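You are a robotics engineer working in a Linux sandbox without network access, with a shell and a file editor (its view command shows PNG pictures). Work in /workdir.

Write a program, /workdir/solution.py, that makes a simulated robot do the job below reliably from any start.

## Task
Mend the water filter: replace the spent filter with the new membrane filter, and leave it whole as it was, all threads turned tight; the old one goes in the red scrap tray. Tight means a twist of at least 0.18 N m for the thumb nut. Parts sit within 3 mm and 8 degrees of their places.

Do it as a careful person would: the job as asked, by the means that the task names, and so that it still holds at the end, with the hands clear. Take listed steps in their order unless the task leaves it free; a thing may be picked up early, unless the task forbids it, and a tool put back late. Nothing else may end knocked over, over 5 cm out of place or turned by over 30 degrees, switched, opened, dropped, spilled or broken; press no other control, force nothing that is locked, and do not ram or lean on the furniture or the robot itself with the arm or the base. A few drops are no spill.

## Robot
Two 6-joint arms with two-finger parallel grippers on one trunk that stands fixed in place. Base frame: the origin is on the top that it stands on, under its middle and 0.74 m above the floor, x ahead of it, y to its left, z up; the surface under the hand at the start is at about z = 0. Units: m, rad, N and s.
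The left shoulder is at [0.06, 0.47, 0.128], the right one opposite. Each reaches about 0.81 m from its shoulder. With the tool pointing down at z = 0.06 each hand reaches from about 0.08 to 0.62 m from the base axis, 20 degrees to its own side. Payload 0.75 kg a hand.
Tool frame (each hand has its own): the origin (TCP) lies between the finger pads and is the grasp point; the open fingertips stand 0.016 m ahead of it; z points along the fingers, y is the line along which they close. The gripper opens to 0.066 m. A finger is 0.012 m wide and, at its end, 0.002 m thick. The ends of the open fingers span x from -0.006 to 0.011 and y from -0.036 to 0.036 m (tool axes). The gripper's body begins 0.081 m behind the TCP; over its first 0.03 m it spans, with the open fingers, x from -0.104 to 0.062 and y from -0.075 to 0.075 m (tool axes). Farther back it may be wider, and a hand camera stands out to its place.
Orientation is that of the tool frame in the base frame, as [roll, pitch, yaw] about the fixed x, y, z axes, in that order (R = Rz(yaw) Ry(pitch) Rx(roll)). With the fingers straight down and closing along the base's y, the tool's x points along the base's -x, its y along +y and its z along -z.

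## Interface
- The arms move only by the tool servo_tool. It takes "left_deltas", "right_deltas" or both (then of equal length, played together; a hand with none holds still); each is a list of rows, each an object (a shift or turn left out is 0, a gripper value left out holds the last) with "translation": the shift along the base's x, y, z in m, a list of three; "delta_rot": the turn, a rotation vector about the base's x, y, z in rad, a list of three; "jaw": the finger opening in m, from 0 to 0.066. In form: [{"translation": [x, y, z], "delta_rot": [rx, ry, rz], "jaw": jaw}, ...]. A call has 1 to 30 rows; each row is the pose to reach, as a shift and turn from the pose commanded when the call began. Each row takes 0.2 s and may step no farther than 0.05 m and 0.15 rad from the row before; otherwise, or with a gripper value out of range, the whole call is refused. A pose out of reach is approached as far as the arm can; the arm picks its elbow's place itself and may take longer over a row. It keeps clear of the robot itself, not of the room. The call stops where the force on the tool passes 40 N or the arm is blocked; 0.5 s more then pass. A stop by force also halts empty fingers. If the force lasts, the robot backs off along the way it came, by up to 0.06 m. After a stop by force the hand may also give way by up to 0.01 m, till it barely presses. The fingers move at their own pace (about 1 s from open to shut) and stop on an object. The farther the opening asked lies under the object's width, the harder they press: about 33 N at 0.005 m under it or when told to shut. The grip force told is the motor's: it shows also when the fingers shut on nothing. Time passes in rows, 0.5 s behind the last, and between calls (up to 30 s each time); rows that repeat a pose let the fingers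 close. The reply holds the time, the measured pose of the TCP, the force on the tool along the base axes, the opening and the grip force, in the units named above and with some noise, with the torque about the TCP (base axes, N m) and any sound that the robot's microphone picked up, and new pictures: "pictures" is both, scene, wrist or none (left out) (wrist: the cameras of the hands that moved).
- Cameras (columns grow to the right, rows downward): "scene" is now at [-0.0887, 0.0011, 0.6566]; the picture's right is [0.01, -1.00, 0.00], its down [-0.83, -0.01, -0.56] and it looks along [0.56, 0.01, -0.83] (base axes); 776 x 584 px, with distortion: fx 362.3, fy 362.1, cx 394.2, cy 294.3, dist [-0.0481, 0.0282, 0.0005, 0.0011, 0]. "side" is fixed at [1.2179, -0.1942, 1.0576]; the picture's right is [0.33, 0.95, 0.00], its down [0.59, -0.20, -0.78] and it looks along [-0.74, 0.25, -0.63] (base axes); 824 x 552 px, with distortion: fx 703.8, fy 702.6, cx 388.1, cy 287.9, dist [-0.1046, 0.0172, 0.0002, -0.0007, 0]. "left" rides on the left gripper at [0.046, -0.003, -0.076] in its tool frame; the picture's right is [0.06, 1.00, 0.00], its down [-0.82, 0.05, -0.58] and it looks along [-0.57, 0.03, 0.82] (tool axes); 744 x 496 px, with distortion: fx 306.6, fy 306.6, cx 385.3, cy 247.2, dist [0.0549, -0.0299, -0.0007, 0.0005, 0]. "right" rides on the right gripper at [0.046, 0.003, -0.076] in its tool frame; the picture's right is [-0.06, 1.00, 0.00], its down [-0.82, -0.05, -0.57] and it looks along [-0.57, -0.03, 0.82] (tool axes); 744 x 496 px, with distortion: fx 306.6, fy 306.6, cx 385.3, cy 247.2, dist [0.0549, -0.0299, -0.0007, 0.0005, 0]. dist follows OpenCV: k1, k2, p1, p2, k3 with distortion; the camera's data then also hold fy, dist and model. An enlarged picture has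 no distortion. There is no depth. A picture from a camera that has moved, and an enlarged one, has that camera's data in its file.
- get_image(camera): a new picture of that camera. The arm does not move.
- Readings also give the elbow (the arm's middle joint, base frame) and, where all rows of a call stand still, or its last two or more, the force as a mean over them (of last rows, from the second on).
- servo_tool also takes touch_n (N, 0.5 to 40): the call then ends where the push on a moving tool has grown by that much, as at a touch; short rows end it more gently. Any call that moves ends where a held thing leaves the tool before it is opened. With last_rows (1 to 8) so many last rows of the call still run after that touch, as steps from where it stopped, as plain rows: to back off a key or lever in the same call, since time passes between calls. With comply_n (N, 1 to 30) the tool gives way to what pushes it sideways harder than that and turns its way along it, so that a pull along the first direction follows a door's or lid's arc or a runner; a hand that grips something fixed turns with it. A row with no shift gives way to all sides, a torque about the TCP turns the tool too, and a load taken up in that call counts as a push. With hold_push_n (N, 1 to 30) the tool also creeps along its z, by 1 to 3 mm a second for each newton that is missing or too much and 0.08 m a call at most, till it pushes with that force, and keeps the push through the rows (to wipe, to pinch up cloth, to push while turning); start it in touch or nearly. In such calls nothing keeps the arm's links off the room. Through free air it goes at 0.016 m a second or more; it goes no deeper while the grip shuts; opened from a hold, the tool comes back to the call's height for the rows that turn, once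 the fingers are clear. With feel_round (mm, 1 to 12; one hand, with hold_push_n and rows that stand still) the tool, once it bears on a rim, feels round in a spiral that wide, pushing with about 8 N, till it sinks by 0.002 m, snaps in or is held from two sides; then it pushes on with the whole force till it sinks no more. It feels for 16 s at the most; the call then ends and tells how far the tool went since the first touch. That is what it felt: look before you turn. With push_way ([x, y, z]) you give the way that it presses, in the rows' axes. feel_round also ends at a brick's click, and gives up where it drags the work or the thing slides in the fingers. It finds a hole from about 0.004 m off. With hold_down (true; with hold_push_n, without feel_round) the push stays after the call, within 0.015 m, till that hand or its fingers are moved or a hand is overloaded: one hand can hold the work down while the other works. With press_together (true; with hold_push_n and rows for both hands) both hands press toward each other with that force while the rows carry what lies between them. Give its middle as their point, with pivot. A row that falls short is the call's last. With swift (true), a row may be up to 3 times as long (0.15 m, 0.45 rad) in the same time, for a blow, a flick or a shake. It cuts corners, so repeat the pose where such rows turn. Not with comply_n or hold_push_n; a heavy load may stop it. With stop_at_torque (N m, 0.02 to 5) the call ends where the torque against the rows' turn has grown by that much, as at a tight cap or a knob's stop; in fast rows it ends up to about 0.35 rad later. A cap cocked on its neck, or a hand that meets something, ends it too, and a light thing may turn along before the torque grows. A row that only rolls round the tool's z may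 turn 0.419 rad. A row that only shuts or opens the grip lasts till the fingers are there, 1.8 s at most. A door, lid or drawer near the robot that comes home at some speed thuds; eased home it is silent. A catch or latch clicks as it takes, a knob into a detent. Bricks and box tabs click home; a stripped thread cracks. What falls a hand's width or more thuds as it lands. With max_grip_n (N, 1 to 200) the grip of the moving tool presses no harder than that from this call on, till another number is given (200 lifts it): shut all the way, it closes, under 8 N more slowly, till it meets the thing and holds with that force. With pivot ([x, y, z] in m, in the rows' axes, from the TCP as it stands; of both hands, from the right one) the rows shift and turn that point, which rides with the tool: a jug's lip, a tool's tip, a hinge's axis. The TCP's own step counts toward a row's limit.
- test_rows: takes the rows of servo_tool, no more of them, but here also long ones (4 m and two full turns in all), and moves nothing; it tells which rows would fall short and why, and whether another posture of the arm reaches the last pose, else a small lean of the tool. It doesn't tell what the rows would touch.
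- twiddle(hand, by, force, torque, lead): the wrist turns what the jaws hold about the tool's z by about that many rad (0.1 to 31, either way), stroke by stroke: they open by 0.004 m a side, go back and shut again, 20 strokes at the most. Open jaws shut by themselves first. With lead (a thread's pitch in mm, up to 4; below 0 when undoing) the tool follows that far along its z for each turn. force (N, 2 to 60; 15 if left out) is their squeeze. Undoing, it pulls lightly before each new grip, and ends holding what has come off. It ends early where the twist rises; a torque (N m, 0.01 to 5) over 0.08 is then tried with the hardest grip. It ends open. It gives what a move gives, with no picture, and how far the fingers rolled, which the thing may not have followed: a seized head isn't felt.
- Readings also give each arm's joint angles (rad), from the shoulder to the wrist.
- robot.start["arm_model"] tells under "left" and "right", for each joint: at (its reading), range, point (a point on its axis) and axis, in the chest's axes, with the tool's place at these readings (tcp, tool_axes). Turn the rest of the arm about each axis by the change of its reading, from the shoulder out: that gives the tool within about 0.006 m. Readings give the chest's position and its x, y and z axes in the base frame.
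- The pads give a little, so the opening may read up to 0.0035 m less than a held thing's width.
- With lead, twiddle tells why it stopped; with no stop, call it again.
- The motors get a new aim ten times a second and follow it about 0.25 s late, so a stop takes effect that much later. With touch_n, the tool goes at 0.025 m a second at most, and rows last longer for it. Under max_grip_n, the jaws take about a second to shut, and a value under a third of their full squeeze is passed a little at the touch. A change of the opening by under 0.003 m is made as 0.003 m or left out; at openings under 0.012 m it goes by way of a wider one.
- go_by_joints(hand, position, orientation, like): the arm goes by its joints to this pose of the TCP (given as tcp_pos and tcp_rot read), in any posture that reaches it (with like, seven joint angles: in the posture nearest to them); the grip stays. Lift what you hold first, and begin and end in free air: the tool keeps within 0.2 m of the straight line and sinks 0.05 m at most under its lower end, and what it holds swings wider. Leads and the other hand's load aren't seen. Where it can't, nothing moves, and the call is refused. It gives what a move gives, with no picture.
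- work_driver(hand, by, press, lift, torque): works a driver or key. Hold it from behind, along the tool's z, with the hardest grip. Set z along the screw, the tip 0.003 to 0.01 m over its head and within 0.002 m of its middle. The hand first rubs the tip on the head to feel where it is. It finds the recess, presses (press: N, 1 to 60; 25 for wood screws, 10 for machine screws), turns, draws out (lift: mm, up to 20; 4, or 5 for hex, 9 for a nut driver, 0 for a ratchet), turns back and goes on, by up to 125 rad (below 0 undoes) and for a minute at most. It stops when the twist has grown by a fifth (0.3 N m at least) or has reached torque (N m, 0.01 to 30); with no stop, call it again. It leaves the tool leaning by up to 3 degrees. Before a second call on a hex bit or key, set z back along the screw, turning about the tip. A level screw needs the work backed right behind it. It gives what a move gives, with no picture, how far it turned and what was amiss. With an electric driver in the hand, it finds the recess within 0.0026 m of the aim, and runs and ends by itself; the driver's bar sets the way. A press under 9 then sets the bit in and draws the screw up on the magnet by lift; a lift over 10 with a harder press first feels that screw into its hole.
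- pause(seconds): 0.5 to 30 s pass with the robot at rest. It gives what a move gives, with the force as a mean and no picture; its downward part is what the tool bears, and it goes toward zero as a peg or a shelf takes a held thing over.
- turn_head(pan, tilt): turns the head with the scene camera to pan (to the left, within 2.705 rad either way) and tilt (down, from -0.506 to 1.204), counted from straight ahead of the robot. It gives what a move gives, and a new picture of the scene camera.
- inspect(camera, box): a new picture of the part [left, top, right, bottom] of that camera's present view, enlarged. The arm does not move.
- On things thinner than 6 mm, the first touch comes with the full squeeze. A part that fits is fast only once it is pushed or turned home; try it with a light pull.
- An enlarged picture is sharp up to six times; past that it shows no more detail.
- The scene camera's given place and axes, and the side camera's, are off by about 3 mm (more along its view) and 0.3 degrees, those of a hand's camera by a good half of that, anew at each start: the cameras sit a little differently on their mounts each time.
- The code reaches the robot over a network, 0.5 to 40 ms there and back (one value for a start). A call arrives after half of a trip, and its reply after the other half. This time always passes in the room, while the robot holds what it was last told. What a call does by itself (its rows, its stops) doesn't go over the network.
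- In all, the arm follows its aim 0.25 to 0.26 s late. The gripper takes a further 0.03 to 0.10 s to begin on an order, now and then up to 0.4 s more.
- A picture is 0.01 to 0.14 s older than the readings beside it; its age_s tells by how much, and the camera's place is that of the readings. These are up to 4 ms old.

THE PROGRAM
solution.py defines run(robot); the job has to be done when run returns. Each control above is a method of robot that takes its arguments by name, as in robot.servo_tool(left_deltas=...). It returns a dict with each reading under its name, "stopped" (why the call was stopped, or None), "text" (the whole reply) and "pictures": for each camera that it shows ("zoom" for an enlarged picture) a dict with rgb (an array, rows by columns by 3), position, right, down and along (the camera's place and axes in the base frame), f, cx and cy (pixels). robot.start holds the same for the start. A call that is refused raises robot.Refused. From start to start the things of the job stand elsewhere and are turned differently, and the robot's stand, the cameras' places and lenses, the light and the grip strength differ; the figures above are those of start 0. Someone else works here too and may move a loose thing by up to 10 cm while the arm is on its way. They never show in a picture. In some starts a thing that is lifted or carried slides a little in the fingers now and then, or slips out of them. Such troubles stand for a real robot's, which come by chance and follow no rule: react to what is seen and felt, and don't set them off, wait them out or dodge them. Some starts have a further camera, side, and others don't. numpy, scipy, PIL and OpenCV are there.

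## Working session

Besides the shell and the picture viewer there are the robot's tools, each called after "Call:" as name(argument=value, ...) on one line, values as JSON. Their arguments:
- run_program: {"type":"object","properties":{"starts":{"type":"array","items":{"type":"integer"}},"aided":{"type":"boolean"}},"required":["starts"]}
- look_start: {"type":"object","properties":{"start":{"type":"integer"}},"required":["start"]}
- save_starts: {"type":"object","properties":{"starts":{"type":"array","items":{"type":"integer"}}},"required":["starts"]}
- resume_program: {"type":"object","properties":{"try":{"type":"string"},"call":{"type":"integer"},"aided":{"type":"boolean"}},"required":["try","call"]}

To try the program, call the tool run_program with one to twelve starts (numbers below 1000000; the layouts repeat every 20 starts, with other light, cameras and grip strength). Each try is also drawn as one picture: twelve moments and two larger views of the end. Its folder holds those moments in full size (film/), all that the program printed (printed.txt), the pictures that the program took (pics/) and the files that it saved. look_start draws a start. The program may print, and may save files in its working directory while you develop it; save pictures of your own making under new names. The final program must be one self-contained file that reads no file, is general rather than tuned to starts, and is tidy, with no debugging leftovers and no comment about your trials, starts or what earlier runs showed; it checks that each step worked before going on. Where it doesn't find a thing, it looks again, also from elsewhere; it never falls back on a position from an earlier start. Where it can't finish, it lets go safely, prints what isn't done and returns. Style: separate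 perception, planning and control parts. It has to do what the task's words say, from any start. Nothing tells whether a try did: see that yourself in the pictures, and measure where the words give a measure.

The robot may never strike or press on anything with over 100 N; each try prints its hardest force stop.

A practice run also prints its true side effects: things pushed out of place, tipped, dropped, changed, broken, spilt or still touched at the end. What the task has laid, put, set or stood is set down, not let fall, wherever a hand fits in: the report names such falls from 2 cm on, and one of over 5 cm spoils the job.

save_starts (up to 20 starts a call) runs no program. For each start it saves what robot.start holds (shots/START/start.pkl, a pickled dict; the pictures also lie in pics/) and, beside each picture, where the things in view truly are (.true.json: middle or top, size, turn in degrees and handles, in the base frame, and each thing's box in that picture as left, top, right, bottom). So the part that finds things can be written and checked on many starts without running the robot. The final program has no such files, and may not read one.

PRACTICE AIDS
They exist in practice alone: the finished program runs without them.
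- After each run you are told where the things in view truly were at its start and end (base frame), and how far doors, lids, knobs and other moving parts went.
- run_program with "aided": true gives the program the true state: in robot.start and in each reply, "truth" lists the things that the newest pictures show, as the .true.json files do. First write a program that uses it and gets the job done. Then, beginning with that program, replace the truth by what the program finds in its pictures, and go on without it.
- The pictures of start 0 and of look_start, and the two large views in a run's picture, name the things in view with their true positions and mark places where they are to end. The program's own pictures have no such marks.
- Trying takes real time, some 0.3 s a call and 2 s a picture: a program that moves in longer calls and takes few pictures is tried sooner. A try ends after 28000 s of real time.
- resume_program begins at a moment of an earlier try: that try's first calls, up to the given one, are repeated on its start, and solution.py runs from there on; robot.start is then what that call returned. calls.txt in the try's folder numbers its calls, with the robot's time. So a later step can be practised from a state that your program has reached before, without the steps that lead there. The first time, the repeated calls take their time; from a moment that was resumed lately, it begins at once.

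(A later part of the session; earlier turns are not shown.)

```bash
cd /workdir && cat src/d_scene.py
```

```text
# ======================================================================================
# Perception: the scene, with where each thing is believed to be
# ======================================================================================

FITTED, LOOSE, HELD, LOST = "fitted", "loose", "held", "lost"
STANDING = np.eye(4)
SIDES = {"left": 1, "right": -1}

# Where the pads take a part, above its underside, and how wide it is there
Grasp = collections.namedtuple("Grasp", "height width")
# The height at which a part begins to enter its seat, how far to the side it may then be,
# and how far from its middle its two openings are
Entry = collections.namedtuple("Entry", "height play span")


class Part(Body):
    """A thing that can move. 'seat' is its place in the rack's frame. 'rests' are the ways it
    can lie on a flat top, each with the turn after which it looks the same (0: any turn).
    'lay_by' is the spot, in the rack's frame, near which it is best put aside."""

    def __init__(self, name, solids, material, rests, seat=None, grasp=None, entry=None, lay_by=None):
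        super().__init__(name, solids)
        self.material, self.rests, self.seat = material, rests, seat
        self.grasp, self.entry, self.lay_by = grasp, entry, lay_by
        self.state = LOST if seat is None else FITTED
        self.points = self.skin()
        low, high = self.points.min(0), self.points.max(0)
        self.middle, self.size, self.top = (low + high) / 2, float(np.median(high - low)), high[2]
        self.round = rests[0][1] == 0

    @property
    def centre(self):
        return apply(self.place, self.middle)

    @property
    def tilt(self):
        return angle_between(self.place[:3, 2], EZ)

    def stand_in(self, place):
        """A twin of the part at a place where it is going to be."""
        twin = copy.copy(self)
        twin.place = place
        return twin

    def core(self, count=100):
        """Some points just under the surface where that has the part's own colour, and its normals there."""
        points = np.vstack([solid.skin() for solid in self.solids if solid.material == self.material])
        low, high = self.solids[0].label or (np.inf, np.inf)
        points = points[(points[:, 2] < low) | (points[:, 2] > high)]
        points = points[np.random.default_rng(0).permutation(len(points))[:count]]
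        body = Body(self.name, self.solids)
        normals = unit(np.array([body.distance(points + MM * axis) - body.distance(points - MM * axis)
                                 for axis in np.eye(3)]).T)
        return points - 2 * MM * normals, normals


def on_its_side(axis, height):
    return pose((0, 0, height), turn(axis * np.pi / 2))


def new_filter(name, colour, seat=None):
    rests = [(STANDING, 0), (on_its_side(EY, FILTER_RADIUS), 2 * np.pi)]
    return Part(name, filter_solids(colour), colour, rests, seat, Grasp(0.138, 2 * NIPPLE_RADIUS),
                Entry(BASE_TOP, 2 * MM, 0))


def level_freedom(members, position, shift, spin=0.0):
    return Freedom(members, pose(position), [shift, shift, 0, 0, 0, spin])


def camera_freedom(view):
    """A fixed camera may be a little off its told place."""
    freedom = Freedom([view], view.place, [3 * MM] * 3 + [0.3 * DEG] * 3)
    error = inverse(view.told) @ view.place
    freedom.moved = np.r_[error[:3, 3], turn_vector(error[:3, :3])]
    return freedom


class Scene:
    def __init__(self):
        self.board = Body("board", board_solids())
        self.rack = Body("rack", rack_solids())
        self.tray = Part("scrap tray", tray_solids(), "red", [(STANDING, np.pi)])
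        self.fresh = new_filter("new filter", FRESH)
        self.bar = Part("clamp bar", bar_solids(), "steel", [(STANDING, np.pi)], pose((0, 0, BAR_Z)),
                        Grasp(0.0085, BAR_SIZE[0]), Entry(STUD_TOP, 1.2 * MM, STUD_Y), (-0.12, -0.035, 0))
        self.studs, self.nuts, self.links = {}, {}, {}
        for side, sign in SIDES.items():
            self.studs[side] = Part(f"{side} stud", stud_solids(), "screw", [(STANDING, 0)],
                                    pose((0, sign * STUD_Y, BAR_Z)))
            self.nuts[side] = Part(f"{side} thumb nut", nut_solids(), "black",
                                   [(STANDING, 0), (on_its_side(EY, NUT_RADIUS), np.pi)],
                                   pose((0, sign * STUD_Y, NUT_Z)), Grasp(0.0115, 2 * NUT_RADIUS),
                                   Entry(STUD_TOP, 1.0 * MM, 0), (0.03, sign * 0.41, 0))
            self.links[side] = Part(f"{side} pipe link", link_solids(), "white",
                                    [(STANDING, np.pi), (on_its_side(EY, 0.0125), 2 * np.pi)],
                                    pose((0, sign * PITCH, LINK_Z)), Grasp(0.018, 2 * PIPE_RADIUS),
                                    Entry(FOOT_Z + FILTER_HEIGHT, 1.3 * MM, PITCH / 2), (-0.13, sign * 0.23 - 0.035, 0))
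        self.filters = [new_filter("spent filter" if colour == SPENT else f"{colour} filter", colour, np.eye(4))
                        for colour in FITTED_COLOURS]
        self.spent = self.filters[FITTED_COLOURS.index(SPENT)]
        self.parts = [self.tray, self.fresh, self.bar, *self.filters,
                      *self.studs.values(), *self.nuts.values(), *self.links.values()]
        self.stock(FITTED_COLOURS)
        for part in self.assembly()[1:]:
            part.place = self.seat_of(part)
        self.rack_doubt = 3 * MM
        self.label_votes = np.zeros(180)

    def stock(self, colours):
        """Gives the filters their slots, from left to right."""
        self.filters.sort(key=lambda part: colours.index(part.material))
        for part, y in zip(self.filters, SLOT_YS):
            part.seat = pose((0, y, FOOT_Z))
            part.place = self.seat_of(part)
        self.fresh.seat = self.spent.seat

    def put_rack(self, place):
        step = place @ inverse(self.rack.place)
        for body in self.assembly():
            body.place = tidied(step @ body.place)

    def seat_of(self, part):
        return self.rack.place @ part.seat

    def assembly(self):
        return [self.rack] + [part for part in self.parts if part.state == FITTED]

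    def bodies(self, without=()):
        things = [self.board, self.rack] + [part for part in self.parts if part.state != LOST]
        return [thing for thing in things if thing not in without]

    def loose(self):
        return [part for part in self.parts if part.state == LOOSE]

    def ring(self):
        return Body("ring", self.board.solids[-1:], self.board.place)

    def in_slots(self):
        """The filters that are in the rack, from left to right."""
        return [self.fresh if part is self.spent and self.fresh.state == FITTED else part for part in self.filters]

    def mat_margin(self, points):
        """How far points lie inside the mat's edge."""
        return np.min(MAT_SIZE / 2 - np.abs(apply(inverse(self.board.place), points)[..., :2]), axis=-1)

    def rack_freedom(self, doubt):
        return level_freedom(self.assembly(), self.rack.place[:3, 3], doubt, doubt / STUD_Y)

    def engaged(self, part):
        """Whether a part is on or in its seat."""
        return norm((part.place - self.seat_of(part))[:2, 3]) < 5 * MM and part.place[2, 3] < part.entry.height - 2 * MM

    def in_tray(self, part):
        return bool(np.all(np.abs(apply(inverse(self.tray.place), part.centre)[:2]) < np.array(TRAY_SIZE[:2]) / 2))

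    def mat_in(self, view):
        """Roughly where the board's blue mat is in a picture of the whole table, or None."""
        cells = grid(np.arange(0.0, 0.8, 0.004), np.arange(-0.7, 0.7, 0.004), [MAT_TOP]).reshape(350, 200, 3)
        pixels = view.pixels_of(cells)
        blue = (likeness(colour_features(view.colours(pixels)), MATERIAL["mat"]) > 0.1) & view.contains(pixels)
        blue = cv2.morphologyEx(blue.astype(np.uint8), cv2.MORPH_OPEN, np.ones((4, 4)))
        count, labels, sizes, _ = cv2.connectedComponentsWithStats(cv2.dilate(blue, np.ones((5, 5))))
        if count < 2:
            return None
        patch = cells[(labels == 1 + np.argmax(sizes[1:, -1])) & (blue > 0)]
        (x, y), _, angle = cv2.minAreaRect(patch[:, :2].astype(np.float32))
        return upright((x, y, 0), wrapped(4 * angle * DEG) / 4)

    def survey(self, view):
        """Finds the board and the rack in a picture of the whole table, and tells whether it did."""
        mat = self.mat_in(view)
        if mat is None:
            return False
        before = self.board.place, self.rack.place
        self.board.place = mat
        fit([(view, [self.board])], [camera_freedom(view), level_freedom([self.board], mat[:3, 3], 0.02, 0.05)],
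            (24, 12, 6))
        board, eye = self.board.place, view.place
        for spot in sorted(grid(*[np.arange(-3, 4) * 0.04] * 2, [0]), key=norm):
            self.board.place, view.place = board, eye
            self.put_rack(board @ pose(spot))
            for doubt, reaches in ((0.03, (24, 12, 6)), (0.005, (6, 3))):
                freedoms = [camera_freedom(view), level_freedom([self.board], board[:3, 3], 0.005, 0.02)]
                outlines = fit([(view, self.bodies())], freedoms + [self.rack_freedom(doubt)], reaches)
                if self.spent.state == FITTED:
                    self.stock(self.colours_in_rack(view))
            if agreement(outlines, [self.board])[0] > 0.35 and agreement(outlines, self.assembly())[0] > 0.5:
                self.rack_doubt = 3 * MM
                return True
        self.board.place = before[0]
        self.put_rack(before[1])
        return False

    def register(self, view):
        """Corrects the place of a fixed camera by what it shows, and gives the outlines in it."""
        return fit([(view, self.bodies())], [camera_freedom(view)], (12, 6, 3))

    def colours_in_rack(self, view):
        angle, z = grid(np.arange(24) * np.pi / 12, [0.024, 0.030, 0.106, 0.112]).T
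        ring = np.c_[FILTER_RADIUS * np.cos(angle), FILTER_RADIUS * np.sin(angle), z]
        suits = []
        for part in self.filters:
            features, shown = shown_colours(view, self.bodies(), apply(part.place, ring))
            suits.append([likeness(features[shown], MATERIAL[colour]).sum() for colour in FITTED_COLOURS])
        return [FITTED_COLOURS[index] for index in linear_sum_assignment(suits, maximize=True)[1]]

    def candidates(self, evidence, part, around, reach, count=5):
        """Resting places of a part, within reach of a point, at which its colour shows; best first."""
        step = max(min(part.size / 5, 0.012), reach / 45)
        span = np.arange(-reach, reach + step, step)
        spots = grid(around[0] + span, around[1] + span, [0.0])
        spots[:, 2] = MAT_TOP * (self.mat_margin(spots) > 0)
        found = []
        points, normals = part.core()
        for rest, period in part.rests:
            for yaw in np.arange(0, max(period, 0.1), 15 * DEG):
                place = upright((0, 0, 0), yaw) @ rest
                place = shifted(place, -apply(place, part.middle) * (1, 1, 0))
                score = evidence.score(spots[:, None] + apply(place, points), normals @ place[:3, :3].T, part.size)
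                for _ in range(3):
                    best = np.argmax(score)
                    found.append((score[best], shifted(place, spots[best]), spots[best], id(rest)))
                    score[norm(spots - spots[best]) < part.size] = -1
        chosen = []
        for trial in sorted(found, key=lambda trial: -trial[0]):
            if trial[0] > 0.04 and all(norm(trial[2] - c[2]) > part.size or trial[3] != c[3] for c in chosen):
                chosen.append(trial)
        return [trial[1] for trial in chosen[:count]]

    def find(self, view, part, around, reach, screens=()):
        """Searches a picture for a part, in its seat and on the flat tops, and tells whether it is there."""
        bodies = self.bodies([part]) + list(screens) + [part]
        trials = [(place, LOOSE) for place in self.candidates(Evidence(view, bodies[:-1], part.material), part, around, reach)]
        if part.seat is not None and not any(other.seat is part.seat for other in self.assembly()[1:]):
            trials.append((self.seat_of(part), FITTED))
        best = (0.0, part.place, part.state)
        for part.place, state in trials:
            scale = view.focal[0] / norm(part.centre - view.place[:3, 3])
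            for doubt in (0.012, 0.006):
                freedom = level_freedom([part], part.centre, doubt, 12 * doubt)
                if state == FITTED:
                    freedom = Freedom([part], part.place, [0.5 * MM, 0.5 * MM, doubt / 2, 0, 0, 0])
                sweep(view, bodies, freedom, min(2.5 * doubt * scale, 50), [part])
            share, count = agreement(fit([(view, bodies)], [freedom], (6, 3), [part]), [part])
            if share > 0.45 and count >= 10 and share * count ** 0.3 > best[0]:
                best = (share * count ** 0.3, part.place, state)
        score, part.place, part.state = best
        return score > 0

    def read_label(self, view, screens=()):
        """Adds what a picture shows of the new filter's label, and turns the filter's frame so that
        the label faces its -x. Tells how uncertain that turn still is."""
        angles = np.arange(180) * 2 * DEG
        z, angle = grid(np.linspace(*LABEL_HEIGHTS, 9)[1:-1], angles).T
        out = np.c_[np.cos(angle), np.sin(angle), 0 * z]
        points = apply(self.fresh.place, out * FILTER_RADIUS + np.outer(z, EZ))
        features, shown = shown_colours(view, self.bodies() + list(screens), points)
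        eye = apply(inverse(self.fresh.place), view.place[:3, 3]) * (1, 1, 0)
        facing = np.clip(np.sum(unit(eye - out * FILTER_RADIUS) * out, axis=1) - 0.3, 0, 0.5)
        yellow = np.clip((features[:, 0] - features[:, 1] - 0.25) / 0.3, 0, 1)
        sharpness = view.focal[0] / norm(self.fresh.centre - view.place[:3, 3]) / 500
        self.label_votes += np.mean(((1 - 2 * yellow) * facing * shown).reshape(180, -1), axis=1) * sharpness
        label = np.where(np.abs(wrapped(angles - np.pi)) < LABEL_HALF_ANGLE, 1.0, -1.0)
        scores = np.array([np.roll(label, shift) @ self.label_votes for shift in range(180)])
        best = int(np.argmax(scores))
        self.fresh.place = self.fresh.place @ upright((0, 0, 0), angles[best])
        self.label_votes = np.roll(self.label_votes, -best)
        return float(np.abs(wrapped(angles[scores > scores[best] - 0.6] - angles[best])).max())
```

```bash
cd /workdir && cat src/e_arm.py
```

```text
# ======================================================================================
# Control: the soft arms. Their readings are corrected by what the hand cameras show
# ======================================================================================

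JOINTS = [0, 1, 3, 4, 5, 6]
BASE, SHOULDER, ELBOW, FOREARM, WRIST, ROLL = range(6)
STIFFNESS = np.array([45.0, 125.0, 225.0, 10.0, 37.0, 10.0])
LEAST_ELBOW, LEAST_WRIST, ROLL_RANGE = 0.3, 0.35, 2.9
WIDE_OPEN, ROW_TIME, MOST_ROWS = 0.066, 0.2, 30


class Trouble(Exception):
    """A step that did not work."""


class Chain:
    """The joints of one arm, with what is wrong in them: joint zeros, link lengths and a local rest."""

    SPREAD = np.r_[[3 * DEG] * 6, [5 * MM] * 3, [1.5 * MM] * 9, [0.7 * MM] * 3, [0.15 * DEG] * 3]
    LOCAL = slice(18, 24)

    def __init__(self, model, chest, sign):
        self.sign = sign
        self.zero = np.array(model["at"])[JOINTS]
        self.limits = np.array(model["range"])[JOINTS]
        self.points = apply(chest, np.array(model["point"])[JOINTS])
        self.axes = unit(np.array(model["axis"])[JOINTS]) @ chest[:3, :3].T
        self.tool = chest @ pose(model["tcp"], Rotation.from_matrix(np.array(model["tool_axes"]).T).as_matrix())
        self.errors = np.zeros(len(self.SPREAD))
        self.cover = np.diag(self.SPREAD ** 2)

    def forward(self, joints, true=True):
        """The tool's pose, and how it changes with each error (the first six: with each joint)."""
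        errors = self.errors if true else np.zeros_like(self.errors)
        rotation, shift = np.eye(3), errors[6:9].copy()
        points, axes, links = [], [], [rotation]
        for number, angle in enumerate(joints + errors[:6] - self.zero):
            points.append(rotation @ self.points[number] + shift)
            axes.append(rotation @ self.axes[number])
            rotation = rotation @ turn(self.axes[number] * angle)
            shift = points[-1] - rotation @ self.points[number]
            if number in (1, 2, 5):
                shift = shift + rotation @ errors[6 + 3 * len(links):9 + 3 * len(links)]
                links.append(rotation)
        tool = pose(shift, rotation) @ self.tool
        axes = np.array(axes)
        slopes = np.hstack([np.vstack([np.cross(axes, tool[:3, 3] - points).T, axes.T]),
                            np.vstack([np.hstack(links), np.zeros((3, 12))]), np.eye(6)])
        return nudged(tool, errors[self.LOCAL]), slopes

    def solve(self, goal, joints, true=True):
        """The joint angles near the given ones that put the tool at the goal, or None."""
        for _ in range(25):
            tool, slopes = self.forward(joints, true)
            miss, slopes = difference(goal, tool), slopes[:, :6]
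            if norm(miss) < 2e-6:
                return joints
            step = np.linalg.solve(slopes.T @ slopes + 1e-6 * np.eye(6), slopes.T @ miss)
            joints = joints + step * min(1.0, 0.35 / np.abs(step).max())
        return None

    def posture(self, goal, near=None):
        """Comfortable joint angles for a goal, or None."""
        if near is None:
            azimuth = np.arctan2(*(goal[:3, 3] - self.points[BASE])[1::-1])
            near = np.array([-self.sign * azimuth, 0.3, 1.1, 0, 1.5, self.sign * wrapped(heading_of(goal) - azimuth)])
        joints = self.solve(goal, near)
        if joints is None or joints[ELBOW] < LEAST_ELBOW or joints[WRIST] < LEAST_WRIST:
            return None
        return joints if np.all(np.abs(joints - self.limits.mean(axis=1)) < np.ptp(self.limits, axis=1) / 2 - 0.05) else None

    def line(self, start, joints, goal, count):
        """Poses and joint angles along a straight line, eased in and out; None if out of reach."""
        last = self.posture(goal, joints if norm(difference(goal, start)[3:]) < 0.5 else None)
        last = self.posture(goal) if last is None else last
        if last is None:
            return None
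        spin = self.sign * (last[ROLL] - joints[ROLL] - last[BASE] + joints[BASE])
        spin += wrapped(yaw_of(goal[:3, :3] @ start[:3, :3].T) - spin)
        tip = turn_vector(turn(-EZ * spin) @ goal[:3, :3] @ start[:3, :3].T)
        path = []
        for share in np.sin(np.linspace(0, np.pi / 2, count + 1)[1:]) ** 2:
            tool = pose(start[:3, 3] + share * (goal - start)[:3, 3],
                        turn(EZ * spin * share) @ turn(tip * share) @ start[:3, :3])
            found = self.solve(tool, path[-1][1] if path else joints)
            if found is None or np.any((found < self.limits[:, 0]) | (found > self.limits[:, 1])):
                return None
            path.append((tool, found))
        return path

    def travel(self, joints_moved):
        """The local rest is forgotten as the arm leaves the place where it was seen."""
        keep = np.ones(len(self.errors))
        keep[self.LOCAL] = np.exp(-0.03 - 1.5 * norm(joints_moved[:5]) - 0.4 * abs(joints_moved[5]))
        self.errors = self.errors * keep
        self.cover = self.cover * np.outer(keep, keep) + np.diag((1 - keep ** 2) * self.SPREAD ** 2)

    def doubt(self, joints):
        """How far the tool may be from where it is believed: metres and radians."""
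        slopes = self.forward(joints)[1]
        variance = np.diag(slopes @ self.cover @ slopes.T)
        return np.sqrt(variance[:3].max()), np.sqrt(variance[3:].max())

    def learn(self, joints, seen, cover):
        """Takes in that the tool was seen at this pose (an iterated Kalman step)."""
        before = self.errors
        for _ in range(3):
            tool, slopes = self.forward(joints)
            gain = self.cover @ slopes.T @ np.linalg.inv(slopes @ self.cover @ slopes.T + cover)
            self.errors = before + gain @ (difference(seen, tool) + slopes @ (self.errors - before))
        self.cover = self.cover - gain @ slopes @ self.cover
        self.cover = (self.cover + self.cover.T) / 2


class Lag:
    """How far the joints stay behind their aims: by a sag under load, and by friction against their way."""

    SAG = np.array([0, 0.049, 0.018, 0, 0, 0])
    FRICTION = np.array([2.5, 18.5, 5.5, 1.5, 3.3, 3.0]) * 1e-3
    SCATTER = np.array([1.5, 2.0, 3.0, 2.2, 2.3, 2.4]) * 1e-3
    DRIFT = np.array([0.1, 1.0, 0.5, 0.5, 0.5, 0.2]) * 1e-3

    def __init__(self):
        self.bias, self.friction = np.zeros(6), self.FRICTION.copy()
        self.cover = np.array([np.diag([4 * drift, 0.25 * friction]) ** 2
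                               for drift, friction in zip(self.DRIFT, self.FRICTION)])

    @staticmethod
    def loaded(slopes):
        """The shoulder's friction grows with its lever."""
        return np.r_[1, 0.11 + abs(slopes[2, SHOULDER]) / 0.47, 1, 1, 1, 1]

    def expected(self, slopes, way):
        return self.SAG * slopes[2, :6] + self.bias + self.friction * self.loaded(slopes) * way

    def new_load(self):
        self.cover[:, 0, 0] += (5 * self.DRIFT) ** 2

    def learn(self, slopes, way, surprise):
        """Takes in by how much the joints that moved stayed further behind than expected."""
        for joint in np.flatnonzero((way != 0) & (np.abs(surprise) < 0.03)):
            cover = self.cover[joint] + np.diag([self.DRIFT[joint], 0.03 * self.FRICTION[joint]]) ** 2
            row = np.array([1, (way * self.loaded(slopes))[joint]])
            gain = cover @ row / (row @ cover @ row + self.SCATTER[joint] ** 2)
            self.bias[joint] += gain[0] * surprise[joint]
            self.friction[joint] = max(self.friction[joint] + gain[1] * surprise[joint], 0)
            self.cover[joint] = cover - np.outer(gain, row @ cover)


class Arm:
    """Moves one hand. Poses are true ones; the joints' lag and wanted forces are fed forward."""

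    def __init__(self, robot, side):
        self.robot, self.side = robot, side
        self.sign = 1 if side == "left" else -1
        chest = pose(robot.start["chest position"], np.array(robot.start["chest axes"]).T)
        self.chain = Chain(robot.start["arm_model"][side], chest, self.sign)
        self.lag = Lag()
        self.joints = np.array(robot.start[f"{side}_joint angles"])[JOINTS]
        self.read(robot.start)
        self.aim, self.anchored = self.joints.copy(), False
        self.told_mount = inverse(self.told(self.joints)) @ View(robot.start["pictures"][side]).told

    @property
    def pose(self):
        return self.chain.forward(self.joints)[0]

    def told(self, joints):
        return self.chain.forward(joints, true=False)[0]

    def read(self, reply):
        value = lambda name: np.array(reply[f"{self.side}_{name}"], float)
        told = pose(value("tcp_pos"), Rotation.from_euler("xyz", value("tcp_rot")).as_matrix())
        joints = self.blend(told, value("joint angles")[JOINTS])
        self.chain.travel(joints - self.joints)
        self.joints = joints
        self.force, self.torque = value("force"), value("torque")
        self.width = float(value("grip_width"))
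        self.heard = str(reply.get("heard") or "")

    def call(self, tool, aim, **arguments):
        """Runs a tool that leaves the motors at this aim, unless it is stopped on the way."""
        try:
            reply = tool(**arguments)
        except self.robot.Refused as refusal:
            raise Trouble(f"a move of the {self.side} arm was refused: {refusal}") from refusal
        self.read(reply)
        self.aim = aim
        if reply.get("stopped"):
            self.aim, self.anchored = self.aim_for(self.joints), False
            raise Trouble(f"the {self.side} arm was {reply['stopped']}")

    def blend(self, told, joints):
        """The joint angles that suit both the told pose and the coarser told angles."""
        tool, slopes = self.chain.forward(joints, true=False)
        weights = np.r_[1, 1, 1, 0.15, 0.15, 0.15]
        slopes = slopes[:, :6] * weights[:, None]
        miss = difference(told, tool) * weights
        return joints + np.linalg.solve(slopes.T @ slopes + 0.05 ** 2 * np.eye(6), slopes.T @ miss)

    def picture(self):
        return View(self.robot.get_image(camera=self.side)["pictures"][self.side])

    def aim_for(self, joints, way=0.0):
        return joints + self.lag.expected(self.chain.forward(joints)[1], way)

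    def anchor(self):
        """Gives the motors a known aim, from which all later rows count. The hand must be in free air."""
        aim = self.aim_for(self.joints)
        told = self.told(aim)
        self.call(self.robot.go_by_joints, aim, hand=self.side, position=told[:3, 3].tolist(),
                  orientation=Rotation.from_matrix(told[:3, :3]).as_euler("xyz").tolist(),
                  like=np.insert(aim, 2, 0).tolist())
        self.anchored = True

    def play(self, aims, jaw=None):
        """Sends joint aims to the motors as rows of tool poses, in steps that the rows allow."""
        steps = []
        for last, aim in zip([self.aim] + aims, aims):
            step = difference(self.told(aim), self.told(last))
            if np.abs(aim - last)[:ROLL].max() < 1e-9:
                count = abs(aim - last)[ROLL] / 0.41
            else:
                count = max(norm(step[:3]) / 0.045, norm(step[3:]) / 0.135, abs(aim - last)[ROLL] / 0.2)
            count = max(int(np.ceil(count)), 1)
            steps += [last + (aim - last) * (k + 1) / count for k in range(count)]
        for batch in np.array_split(steps, -(-len(steps) // MOST_ROWS)):
            base = self.told(self.aim)
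            rows = [difference(self.told(aim), base) for aim in batch]
            rows = [{"translation": row[:3].tolist(), "delta_rot": row[3:].tolist()} for row in rows]
            if jaw is not None:
                rows[0]["jaw"] = float(np.clip(jaw, 0, WIDE_OPEN))
            self.call(self.robot.servo_tool, batch[-1], **{f"{self.side}_deltas": rows})

    def follow(self, path, jaw=None, free=True, insist=0.0):
        """Runs through joint angles; each aim leads by the friction of the joints that move.
        A joint that has not yielded to its present lead keeps up to 'insist' more of it."""
        aims, reached, way = [], self.joints, np.zeros(6)
        for joints in path:
            moving = np.abs(joints - reached) > 6e-4
            way = np.where(moving, np.sign(joints - reached), way)
            reached = np.where(moving, joints, reached)
            more = np.clip(way * (self.aim - self.aim_for(self.joints, way)), 0, insist) if insist else 0
            aims.append(self.aim_for(reached, way) + way * more)
        before = self.joints
        self.play(aims + aims[-1:], jaw)
        if free and self.anchored:
            slopes = self.chain.forward(self.joints)[1]
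            surprise = self.aim - self.joints - self.lag.expected(slopes, way)
            self.lag.learn(slopes, way * (np.abs(self.joints - before) > 2e-3), surprise)

    def path_to(self, goal, speed, start=None):
        """Poses and joint angles, one for each row, along a straight line from (pose, joints) to the goal."""
        tool, joints = start or (self.pose, self.joints)
        last = self.chain.posture(goal)
        swing = max(norm(difference(goal, tool)[3:]), 0 if last is None else abs(last - joints)[ROLL])
        count = int(np.ceil(max(norm((goal - tool)[:3, 3]) / (speed * ROW_TIME), swing / 0.1, 1)))
        return self.chain.line(tool, joints, goal, count + (count > 1))

    def move(self, goal, speed=0.05, jaw=None, free=True):
        path = self.path_to(goal, speed)
        if path is None:
            raise Trouble(f"the {self.side} hand cannot reach {goal[:3, 3].round(3)}")
        self.follow([joints for _, joints in path], jaw, free)

    def miss(self, goal, point, tolerance):
        """How far a point of the tool and its axes are from the goal, in tolerances, and the slopes of that."""
        tool, slopes = self.chain.forward(self.joints)
        slopes = slopes[:, :6].copy()
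        slopes[:3] += np.cross(slopes[3:].T, tool[:3, :3] @ point).T
        return difference(goal @ pose(point), tool @ pose(point)) / tolerance, slopes / tolerance[:, None]

    def settle(self, goal, point, tolerance, tries=5):
        """Small corrections, by as few joints as will do, till a point of the tool is where the goal has it.
        Tells whether it already was."""
        for attempt in range(tries):
            miss, slopes = self.miss(goal, point, tolerance)
            if max(norm(miss[:2]), abs(miss[2]), norm(miss[3:5]), abs(miss[5])) < 1:
                return attempt == 0
            choices = []
            for used in itertools.product((0, 1), repeat=6):
                columns = slopes * used
                step = np.linalg.solve(columns.T @ columns + np.eye(6) / 0.05 ** 2, columns.T @ miss)
                scatter = np.sum((columns * Lag.SCATTER) ** 2)
                choices.append((norm(miss - columns @ step) ** 2 + 0.5 * scatter + 1e3 * (not any(used)), step))
            self.follow([self.joints + min(choices, key=lambda choice: choice[0])[1]], insist=0.008 * (attempt > 0))
        return False

    def pushing(self, force):
        """The aim at which the tool pushes with this force. The shoulder drives and the other joints brace."""
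        strain = self.chain.forward(self.joints)[1][:3, :6].T @ force / STIFFNESS
        return self.aim_for(self.joints, np.eye(6)[SHOULDER] * np.sign(strain)) + strain

    def push(self, force, rows=2):
        """Builds up a force. Where nothing resists, the tool moves on by about 2 mm for each newton."""
        start, aim = self.pushing(force * 1e-3), self.pushing(force)
        self.play([start + (aim - start) * (k + 1) / rows for k in range(rows)] + [aim])

    def push_drift(self):
        """How far the tool strays to the side for each metre that a push takes it down."""
        arc = self.chain.forward(self.joints)[1][:3, SHOULDER]
        return -arc / arc[2] * (1, 1, 0)

    def grip(self, width):
        """Takes the strain off the joints and moves the fingers."""
        rest = self.aim_for(self.joints)
        if np.abs(rest - self.aim).max() > 2e-3:
            self.play([rest])
        self.play([self.aim], width)

    @property
    def winding(self):
        """The angle of the last joint; it grows as the tool turns clockwise, seen from above."""
        return -self.sign * self.joints[ROLL]

    def wind(self, winding, force=np.zeros(3), dwell=0):
        """Turns the last joint alone while the tool pushes with a force, and stays there for some rows."""
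        start = self.pushing(force)
        self.play([start] + [np.r_[start[:ROLL], -self.sign * winding]] * (1 + dwell))

    def twist(self):
        """The clockwise torque on what the fingers hold, by the motor's torque and by the joint's lag."""
        lag = self.sign * (self.joints - self.aim)[ROLL] * STIFFNESS[ROLL]
        return (lag + self.torque[2]) / 2 - self.lag.friction[ROLL] * STIFFNESS[ROLL]


def pointing_down(heading):
    """A tool rotation with the fingers straight down. At heading 0 the hand's camera looks ahead."""
    return turn(EZ * heading) @ np.diag([-1.0, 1.0, -1.0])


def heading_of(tool):
    return float(np.arctan2(-tool[0, 1], tool[1, 1]))
```

```bash
cd /workdir && cat src/f_plan.py
```

```text
# ======================================================================================
# Planning: grips, free ways, and places to put parts down
# ======================================================================================

PAD = np.array([0.0025, 0.0, 0.009])
FINGER_ROOM = 0.016
HOVER = 0.045
TRAVEL_SPEED, TRAVEL_ROOM = 0.13, 0.015


def keep_outs(scene):
    """The robot's own mast and shoulders, and whatever stands beyond the board."""
    robot = [Round([(0.062, 0), (0.062, 0.04)], "hidden", pose((0.02, 0, 0)), False),
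             Round([(0.04, 0), (0.04, 0.8)], "hidden", pose((0.015, 0, 0)), False)]
    robot += [Round([(0.10, 0), (0.10, 0.2)], "hidden", pose((0.06, 0.47 * sign, 0)), False) for sign in (-1, 1)]
    beyond = block(0.6, 1.6, 0, 0.28, "hidden", (MAT_SIZE[0] / 2 + 0.32, 0), False)
    return [Body("robot", robot), Body("beyond the board", [beyond], scene.board.place)]


def across(first, second, height):
    """The upright frame midway between two points, with its y along the line to the first."""
    middle, line = (first + second) / 2, first - second
    return upright((*middle[:2], height), np.arctan2(-line[0], line[1]))


def lift_of(part):
    """How far a part is lifted to be clear of its seat."""
    return max(HOVER, part.entry.height - part.seat[2, 3] + 0.025)


class Groping:
    """Where to feel next for a seat that is not quite where it is seen; each miss rules some places out.
    A place is a shift along x and y, and the shift that a turn gives to the part's openings."""

    def __init__(self, entry):
        self.entry = entry
        spread = np.outer(np.linspace(0.3, 1.5, 400), [1, 1, 0.6 * (entry.span > 0)]) * MM
        self.places = np.random.default_rng(0).normal(size=spread.shape) * spread
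        self.odds = np.ones(len(spread))
        self.scale = np.array([1, 1, entry.span])

    def enters(self, tried):
        x, y, spin = np.moveaxis(np.abs(tried[..., None, :] - self.places), -1, 0)
        return 1 / (1 + (np.hypot(x + spin, y) / self.entry.play) ** 4)

    def next_step(self):
        x, y, spin = self.places[np.argmax(self.enters(self.places) @ self.odds)]
        return np.array([x, y, 0, 0, 0, spin / (self.entry.span or 1)])

    def missed(self, step):
        self.odds *= 1 - 0.8 * self.enters(step[[0, 1, 5]] * self.scale)


class Planner:
    def __init__(self, scene, arm):
        self.scene, self.arm = scene, arm
        self.rack_points = scene.rack.skin()

    def load(self, opening, part=None, hold=None):
        """What moves with the tool, as bodies in the tool's frame."""
        bodies = [Body("hand", gripper_solids() + finger_bulk(opening))]
        return bodies + ([Body(part.name, part.solids, hold)] if part else [])

    def clearance(self, tools, load, without=(), ground=True, also=()):
        """The least distance from the load to anything else, for each pose of the tool."""
        things = [part for part in self.scene.parts if part.state in (FITTED, LOOSE) and part not in without]
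        things += also
        points = np.vstack([apply(self.scene.rack.place, self.rack_points)]
                           + [apply(part.place, part.points) for part in things])
        corners = np.vstack([apply(body.place, body.skin(0.04)) for body in load])
        walls = keep_outs(self.scene) + [self.scene.board] * ground
        least = []
        for tool in tools:
            near = apply(inverse(tool), points[norm(points - tool[:3, 3]) < 0.25])
            least.append(min([body.distance(near).min(initial=1.0) for body in load]
                             + [wall.distance(apply(tool, corners)).min() for wall in walls]))
        return np.array(least)

    def reaches(self, tool, lift):
        return all(self.arm.chain.posture(raised(tool, height)) is not None for height in (lift, 0))

    def within_reach(self, tool):
        """The pose, drawn towards the shoulder as far as is needed to reach it."""
        inwards = unit((self.arm.chain.points[BASE] - tool[:3, 3]) * (1, 1, 0))
        nearer = (shifted(tool, inwards * distance) for distance in np.arange(0, 0.12, 0.015))
        return next((trial for trial in nearer if self.arm.chain.posture(trial) is not None), tool)

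    def grip(self, part, places, heading):
        """The tool's pose in the part's frame that serves at all these places. It leans as little as
        it can, and at the last place its camera looks as nearly along the heading as it can."""
        turns = np.arange(0, 360, 15) if part.round else (90, 270)
        options = [(abs(lean) + 3 * (lean < 0) + 0.2 * abs(wrapped(yaw_of(places[-1]) + way * DEG - heading)) / DEG,
                    way * DEG, lean * DEG) for way in turns for lean in range(-40, 45, 5)]
        load = self.load(part.grasp.width + FINGER_ROOM)
        for _, way, lean in sorted(options):
            grip = pose(EZ * part.grasp.height, pointing_down(way) @ turn(-EY * lean)) @ pose(-PAD)
            tools = [place @ grip for place in places]
            if all(self.reaches(tool, lift_of(part)) for tool in tools) and self.roomy(tools, load, part):
                return grip
        raise Trouble(f"the {self.arm.side} hand has no grip on the {part.name}")

    def roomy(self, tools, load, part):
        """Whether the gripper's body has room at these poses, and the fingers just above them."""
        body = [Body("gripper", gripper_solids())]
        return (self.clearance(tools, body).min() > 0.008
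                and self.clearance([raised(tool, 0.008) for tool in tools], load, [part], False).min() > 0.002)

    def route(self, goal, load, without=()):
        """Joint angles that take the load to the goal: straight, over the top, or in front of the rack."""
        start = self.arm.pose
        room = min(TRAVEL_ROOM, 0.75 * self.clearance([start, goal], load, without).min())
        options = [[goal]]
        for rise in (-1.0, 0.0, 0.03, 0.06, 0.10, 0.15, 0.20):
            height = max(start[2, 3], goal[2, 3]) + rise
            high = [self.within_reach(raised(tool, max(height - tool[2, 3], 0))) for tool in (start, goal)]
            options += [[high[0], goal], [high[1], goal], high + [goal]]
            for lane in self.scene.rack.place[0, 3] - np.array([0.072, 0.10, 0.13]):
                ahead = [shifted(tool, EX * min(lane - tool[0, 3], 0)) for tool in high]
                options += [[high[0], *ahead, high[1], goal], [high[0], ahead[0], high[1], goal],
                            [high[0], ahead[1], high[1], goal]]
        known = {}
        length = lambda stops: sum(0.03 * (step > MM) + step for step in
                                   norm(np.diff([tool[:3, 3] for tool in [start] + stops], axis=0)))
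        for stops in sorted(options, key=length):
            path = [(start, self.arm.joints)]
            for stop in stops:
                if stop is not goal and norm(difference(stop, path[-1][0])) < MM:
                    continue
                key = (path[-1][0].round(5).tobytes(), stop.round(5).tobytes())
                if key not in known:
                    line = self.arm.path_to(stop, TRAVEL_SPEED, path[-1])
                    clear = line and self.clearance([tool for tool, _ in line], load, without).min() >= room
                    known[key] = line if clear else None
                if known[key] is None:
                    break
                path += known[key] + known[key][-1:] * (stop is not goal)
            else:
                return [joints for _, joints in path[1:]]
        raise Trouble(f"the {self.arm.side} hand has no free way to {goal[:3, 3].round(3)}")

    def viewpoint(self, point, headings, load):
        """A free pose of the tool from which its camera looks down at a point, along one of these headings."""
        for height, back in ((0.06, 0.04), (0.06, 0.01), (0.12, 0.04), (0.20, 0.06)):
            for heading in headings:
                tool = pose(point + EZ * height, pointing_down(heading)) @ pose(EX * back)
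                if self.arm.chain.posture(tool) is not None and self.clearance([tool], load)[0] > TRAVEL_ROOM:
                    return tool
        raise Trouble(f"the {self.arm.side} hand has no view of {point.round(3)}")

    def parking(self, part, grip, taken=()):
        """A free place for a part where this grip can set it down; 'taken' are things yet to be put down."""
        scene = self.scene
        liked = apply(scene.rack.place, part.lay_by)
        others = [scene.rack, scene.ring(), *taken, *scene.loose(), *keep_outs(scene)]
        outline = part.points[::max(len(part.points) // 60, 1)]
        options = []
        for x, y, spin in grid(np.arange(-0.24, 0.12, 0.01), np.arange(-0.45, 0.46, 0.01),
                               [0] if part is scene.bar else [0, -np.pi / 2, np.pi / 2]):
            place = scene.board.place @ upright((x, y, 0), spin)
            margins = scene.mat_margin(apply(place, outline))
            if margins.min() > 0.006 or margins.max() < -0.025:
                place[2, 3] = MAT_TOP * (margins.min() > 0)
                hard_to_see = margins.min() < 0 and part.material != "black"
                options.append((norm(place[:2, 3] - liked[:2]) + 0.01 * abs(spin) + 0.4 * hard_to_see, len(options), place))
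        load = self.load(part.grasp.width + FINGER_ROOM)
        for _, _, place in sorted(options):
            points, tool = apply(place, outline), place @ grip
            if (all(thing.distance(points).min() > 0.018 for thing in others) and self.reaches(tool, 2 * HOVER)
                    and self.clearance([tool], load, ground=False, also=taken)[0] > 0.014):
                return place
        raise Trouble(f"there is no room to put the {part.name} down")
```

```bash
cd /workdir && cat src/g_hand.py
```

```text
# ======================================================================================
# Control: a hand that sees. It looks, takes, carries, lines up, inserts and lets go
# ======================================================================================

def tolerance(aside, height, tilt, spin):
    return np.array([aside * MM, aside * MM, height * MM, tilt * DEG, tilt * DEG, spin * DEG])


ROUGH, FINE = tolerance(2.0, 2.5, 1.5, 2.0), tolerance(0.8, 1.3, 1.0, 1.0)
SEEN_COVER = np.diag([0.05 * MM] * 3 + [0.03 * DEG] * 3) ** 2
ORIGIN = np.zeros(3)
GAP = 0.004
# Forces that are tried one after the other, in newtons
TOUCH, NUDGE, PULL = (3, 4.5), (3, 5, 8), (3, 5, 8, 12, 16)


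class Hand:
    def __init__(self, robot, side, scene):
        self.side, self.scene = side, scene
        self.arm = Arm(robot, side)
        self.planner = Planner(scene, self.arm)
        self.mount = self.arm.told_mount
        self.held, self.hold = None, None
        self.view, self.fingers, self.outlines = None, None, []
        self.home = pose((0.24, 0.37 * self.arm.sign, 0.30), pointing_down(0))

    def calibrate(self):
        """Finds how the camera sits on the hand from its picture of the open fingers."""
        view = self.arm.picture()
        view.place = self.arm.told_mount.copy()
        fingers = Body("fingers", finger_solids(self.arm.width, traced=True))
        freedom = Freedom([view], view.place, [2 * MM, 2 * MM, 3 * MM] + [0.2 * DEG] * 3)
        if agreement(fit([(view, [fingers])], [freedom], (16, 8, 4, 2)), [fingers])[0] > 0.5:
            self.mount = view.place
        self.locate(view)

    def look(self, *parts):
        """Takes a picture, and corrects the hand's place, the held part's and these parts' by it.
        Tells whether the surroundings were seen as expected."""
        return self.locate(self.arm.picture(), parts)

    def locate(self, view, parts=()):
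        scene, chain = self.scene, self.arm.chain
        self.view, self.fingers = view, Body("fingers", finger_solids(self.arm.width))
        riders = [view, self.fingers] + [self.held] * (self.held is not None)
        bodies = scene.bodies() + [self.fingers]
        fixed = [body for body in bodies if body not in riders]
        before = [body.place for body in fixed]
        shift, spin = chain.doubt(self.arm.joints)
        for search in (1.0, 3.0):
            self.ride(self.arm.pose)
            if spin * search > 0.8 * DEG:
                coarse_turn(view, bodies, 3 * spin * search)
                self.ride(view.place @ inverse(self.mount))
            freedoms = [Freedom(riders, self.fingers.place, np.repeat([shift, spin], 3) * search),
                        scene.rack_freedom(scene.rack_doubt * search)]
            freedoms += [self.freedom_of(part, part in parts) for part in scene.parts
                         if part.state == LOOSE or part is self.held or part in parts or part is scene.bar]
            self.outlines = fit([(view, bodies)], freedoms, (24, 12, 6, 3) if shift * search > 2 * MM else (12, 6, 3))
            share, count = agreement(self.outlines, fixed)
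            if share > 0.5 and count > 50:
                chain.learn(self.arm.joints, self.fingers.place, SEEN_COVER)
                scene.rack_doubt = 0.5 * MM
                self.update_hold(bodies)
                return True
            for body, place in zip(fixed, before):
                body.place = place
        self.ride(self.arm.pose)
        free = [self.freedom_of(part, True) for part in scene.parts if part is self.held or part in parts]
        self.outlines = fit([(view, bodies)], free, (24, 12, 6, 3)) if free else []
        self.update_hold(bodies)
        return False

    def update_hold(self, bodies):
        """Notes where the held part was seen; if it was not, searches for how far it has slid."""
        part = self.held
        if part and not self.sees(part):
            freedom = Freedom([part], self.fingers.place @ pose(PAD), [2 * MM, 0, 6 * MM, 0, 4 * DEG, 0])
            sweep(self.view, bodies, freedom, 40, [part])
            outlines = fit([(self.view, bodies)], [self.freedom_of(part, True)], (6, 3), [part])
            if agreement(outlines, [part])[0] < 0.5:
                part.place = self.fingers.place @ self.hold
        self.hold = part and inverse(self.fingers.place) @ part.place

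    def ride(self, tool):
        """Puts all that moves with the hand where it is at this pose of the tool."""
        self.fingers.place, self.view.place = tool, tool @ self.mount
        if self.held:
            self.held.place = tool @ self.hold

    def freedom_of(self, part, wanted):
        if part is self.held:
            tool = self.fingers.place
            return Freedom([part], tool @ pose(PAD), [1.0 * MM, 0.5 * MM, 1.0 * MM, 1 * DEG, 2 * DEG, 1 * DEG])
        if part.state == LOOSE:
            doubt = 4 * MM if wanted else 0.5 * MM
            return level_freedom([part], part.centre, doubt, 0 if part.round else 12 * doubt)
        if part in self.scene.in_slots():
            return Freedom([part], part.place, [0.5 * MM, 0.5 * MM, 0, 0.2 * DEG, 0.2 * DEG, 0])
        climb = 0.5 * MM * wanted
        return Freedom([part], part.place, [0.5 * MM, 0.5 * MM, climb, 0, 0, 0 if part.round else 0.2 * DEG])

    def sees(self, part):
        share, count = agreement(self.outlines, [part])
        return share > 0.4 and count >= 12

    def confirm(self, part):
        """Makes sure that the last picture, or else a new one, shows a part in its place."""
        if not self.sees(part):
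            self.look(part)
        if not self.sees(part):
            part.state = LOST
            raise Trouble(f"the {part.name} is not seen in its place")

    def where(self):
        """The place of the held part."""
        self.held.place = self.arm.pose @ self.hold
        return self.held.place

    def height(self):
        return self.where()[2, 3]

    def load(self, jaw=None):
        return self.planner.load(max(self.arm.width, jaw or 0), self.held, self.hold)

    def go(self, goal, jaw=None):
        """Travels to a pose of the tool, clear of everything."""
        self.arm.follow(self.planner.route(goal, self.load(jaw)), jaw)
        self.check()

    def rest(self):
        if norm((self.home - self.arm.pose)[:3, 3]) > 0.03:
            self.go(self.home)

    def look_at(self, point, headings, *parts):
        self.go(self.planner.viewpoint(point, headings, self.load()))
        self.look(*parts)

    def check(self):
        """Makes sure that the held part is still between the fingers."""
        part = self.held
        if self.has_lost():
            raise Trouble(f"the {part.name} is not in the fingers")

    def has_lost(self):
        part = self.held
        if part is None or abs(self.arm.width - part.grasp.width + 0.003) < 0.006:
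            return False
        self.where()
        self.held, self.hold, part.state = None, None, LOST
        return True

    def steer(self, goal, point, within, *parts):
        """Looks and corrects till a point of the tool is where goal() has it; goal() uses the last look."""
        for _ in range(4):
            self.look(*parts)
            miss = np.abs(self.arm.miss(goal(), point, within)[0]).max()
            if miss > 8:
                self.arm.move(goal())
            else:
                self.arm.settle(goal(), point, within)
                self.check()
                if miss < 5:
                    return

    def surround(self, part, grip):
        """Brings the open fingers down on both sides of a part."""
        goal = lambda height: raised(part.place @ grip, height)
        above = part.top - part.grasp.height + 0.011
        self.go(goal(HOVER), part.grasp.width + FINGER_ROOM)
        self.look(part)
        self.confirm(part)
        self.arm.move(goal(above), 0.08)
        self.steer(lambda: goal(above), PAD, ROUGH, part)
        self.confirm(part)
        self.arm.move(goal(0))
        self.arm.settle(goal(0), PAD, FINE)

    def close_on(self, part):
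        self.arm.grip(0)
        self.arm.lag.new_load()
        hold = inverse(self.arm.pose) @ part.place
        self.held, self.hold = part, shifted(hold, -EY * apply(hold, EZ * part.grasp.height)[1])
        part.state = HELD
        self.check()

    def open(self, state):
        part = self.held
        self.where()
        self.arm.grip(part.grasp.width + FINGER_ROOM)
        self.arm.lag.new_load()
        self.held, self.hold, part.state = None, None, state

    def retreat(self):
        """Draws the hand up and away, as far as the arm reaches."""
        tool = self.arm.pose
        for goal in (raised(tool, HOVER), tool @ pose(-EZ * HOVER), raised(tool, HOVER / 2)):
            if self.arm.path_to(goal, 0.08):
                return self.arm.move(goal, 0.08)

    def carry(self, place):
        self.go(place @ inverse(self.hold))

    def bring(self, place, speed=0.05, free=True):
        """Moves the held part straight to a place."""
        self.arm.move(place @ inverse(self.hold), speed, free=free)
        self.check()

    def line_up(self, place, within, *parts):
        """Brings the held part to where place() has it."""
        self.steer(lambda: place() @ inverse(self.hold), self.hold[:3, 3], within, *parts)

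    def press(self, level, forces):
        """Pushes or pulls the held part towards a height, with the next force each time that it stalls.
        Tells whether it got there."""
        way = np.sign(level - self.height())
        for force in forces:
            for _ in range(10):
                before = self.height()
                self.arm.push(way * force * EZ)
                self.check()
                if way * (self.height() - level) > 0:
                    return True
                if way * (self.height() - before) < 0.2 * MM * force:
                    break
        return False

    def draw_out(self):
        """Lifts the held part straight out of its seat, or off the top that it stands on."""
        part, start = self.held, self.where()
        self.scene.rack_doubt = 2 * MM
        stages = 3 if self.scene.engaged(part) else 1
        for rise in np.linspace(0, lift_of(part), stages + 1)[1:]:
            self.bring(raised(start, rise), 0.03 if stages > 1 else 0.05, free=False)
            level = start[2, 3] + rise - 0.006
            if self.height() < level and not self.press(level, PULL):
                raise Trouble(f"the {part.name} is stuck")
        self.look()

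    def set_down(self, place, *parts):
        """Sets the held part on a flat top, at place(), lets go, and sees where it stands."""
        part = self.held
        self.carry(raised(place(), HOVER))
        self.look(*parts)
        for other in parts:
            self.confirm(other)
        self.bring(raised(place(), GAP))
        self.line_up(lambda: raised(place(), GAP), ROUGH)
        self.press(place()[2, 3] - 0.008, TOUCH)
        self.open(LOOSE)
        part.place = upright((*part.place[:2, 3], place()[2, 3]), yaw_of(part.place))
        self.retreat()
        self.look(part)

    def feel_in(self, place, *guides):
        """Lines the held part up over its seat, place(), and dabs it down till it begins to enter."""
        part, entry = self.held, self.held.entry
        over = lambda gap: raised(place(), entry.height + gap - place()[2, 3])
        spin = entry.play / 2 / entry.span / DEG if entry.span else 1.5
        within = tolerance(entry.play / 2 / MM, 1.5, 0.5 if part is self.scene.bar else 0.8, spin)
        groping = Groping(entry)
        self.carry(over(0.025))
        if not self.look(*guides) and not self.look(*guides):
            raise Trouble("the rack is not seen in its place")
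        for attempt in range(14):
            step = groping.next_step()
            goal = lambda: shifted(nudged(over(GAP), step), -GAP * self.arm.push_drift())
            self.bring(goal(), free=attempt == 0)
            self.line_up(goal, within, *guides)
            self.scene.rack_doubt = 1 * MM
            if self.press(entry.height - 0.004, TOUCH):
                return
            groping.missed(difference(self.where(), place()))
        raise Trouble(f"the {part.name} does not go in")

    def push_home(self, place, forces):
        """Lowers a part that has begun to enter to the height of its seat, and presses it on."""
        home = place[2, 3]
        seat = upright((*self.where()[:2, 3], home), yaw_of(self.where()))
        while self.height() > home + 0.006:
            level = self.height() - 0.004
            self.bring(raised(seat, max(level - home - 0.005, 0.002)), free=False)
            if self.height() > level and not self.press(level, NUDGE):
                break
        self.press(home - 0.004, forces)
        self.look()
        if self.height() > home + 0.002:
            part = self.held
            self.draw_out()
            raise Trouble(f"the {part.name} does not go home")

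    def back_off(self):
        """Gets free after a trouble: leaves a part that is in its seat there, and rises into free air."""
        if self.held:
            self.arm.grip(0)
            self.where()
            if not self.has_lost() and self.scene.engaged(self.held):
                self.open(FITTED)
        if self.held is None and self.arm.width < FINGER_ROOM:
            self.arm.grip(FINGER_ROOM)
        if self.arm.pose[2, 3] < self.home[2, 3] - HOVER:
            self.retreat()
        if not self.arm.anchored:
            self.arm.anchor()
```

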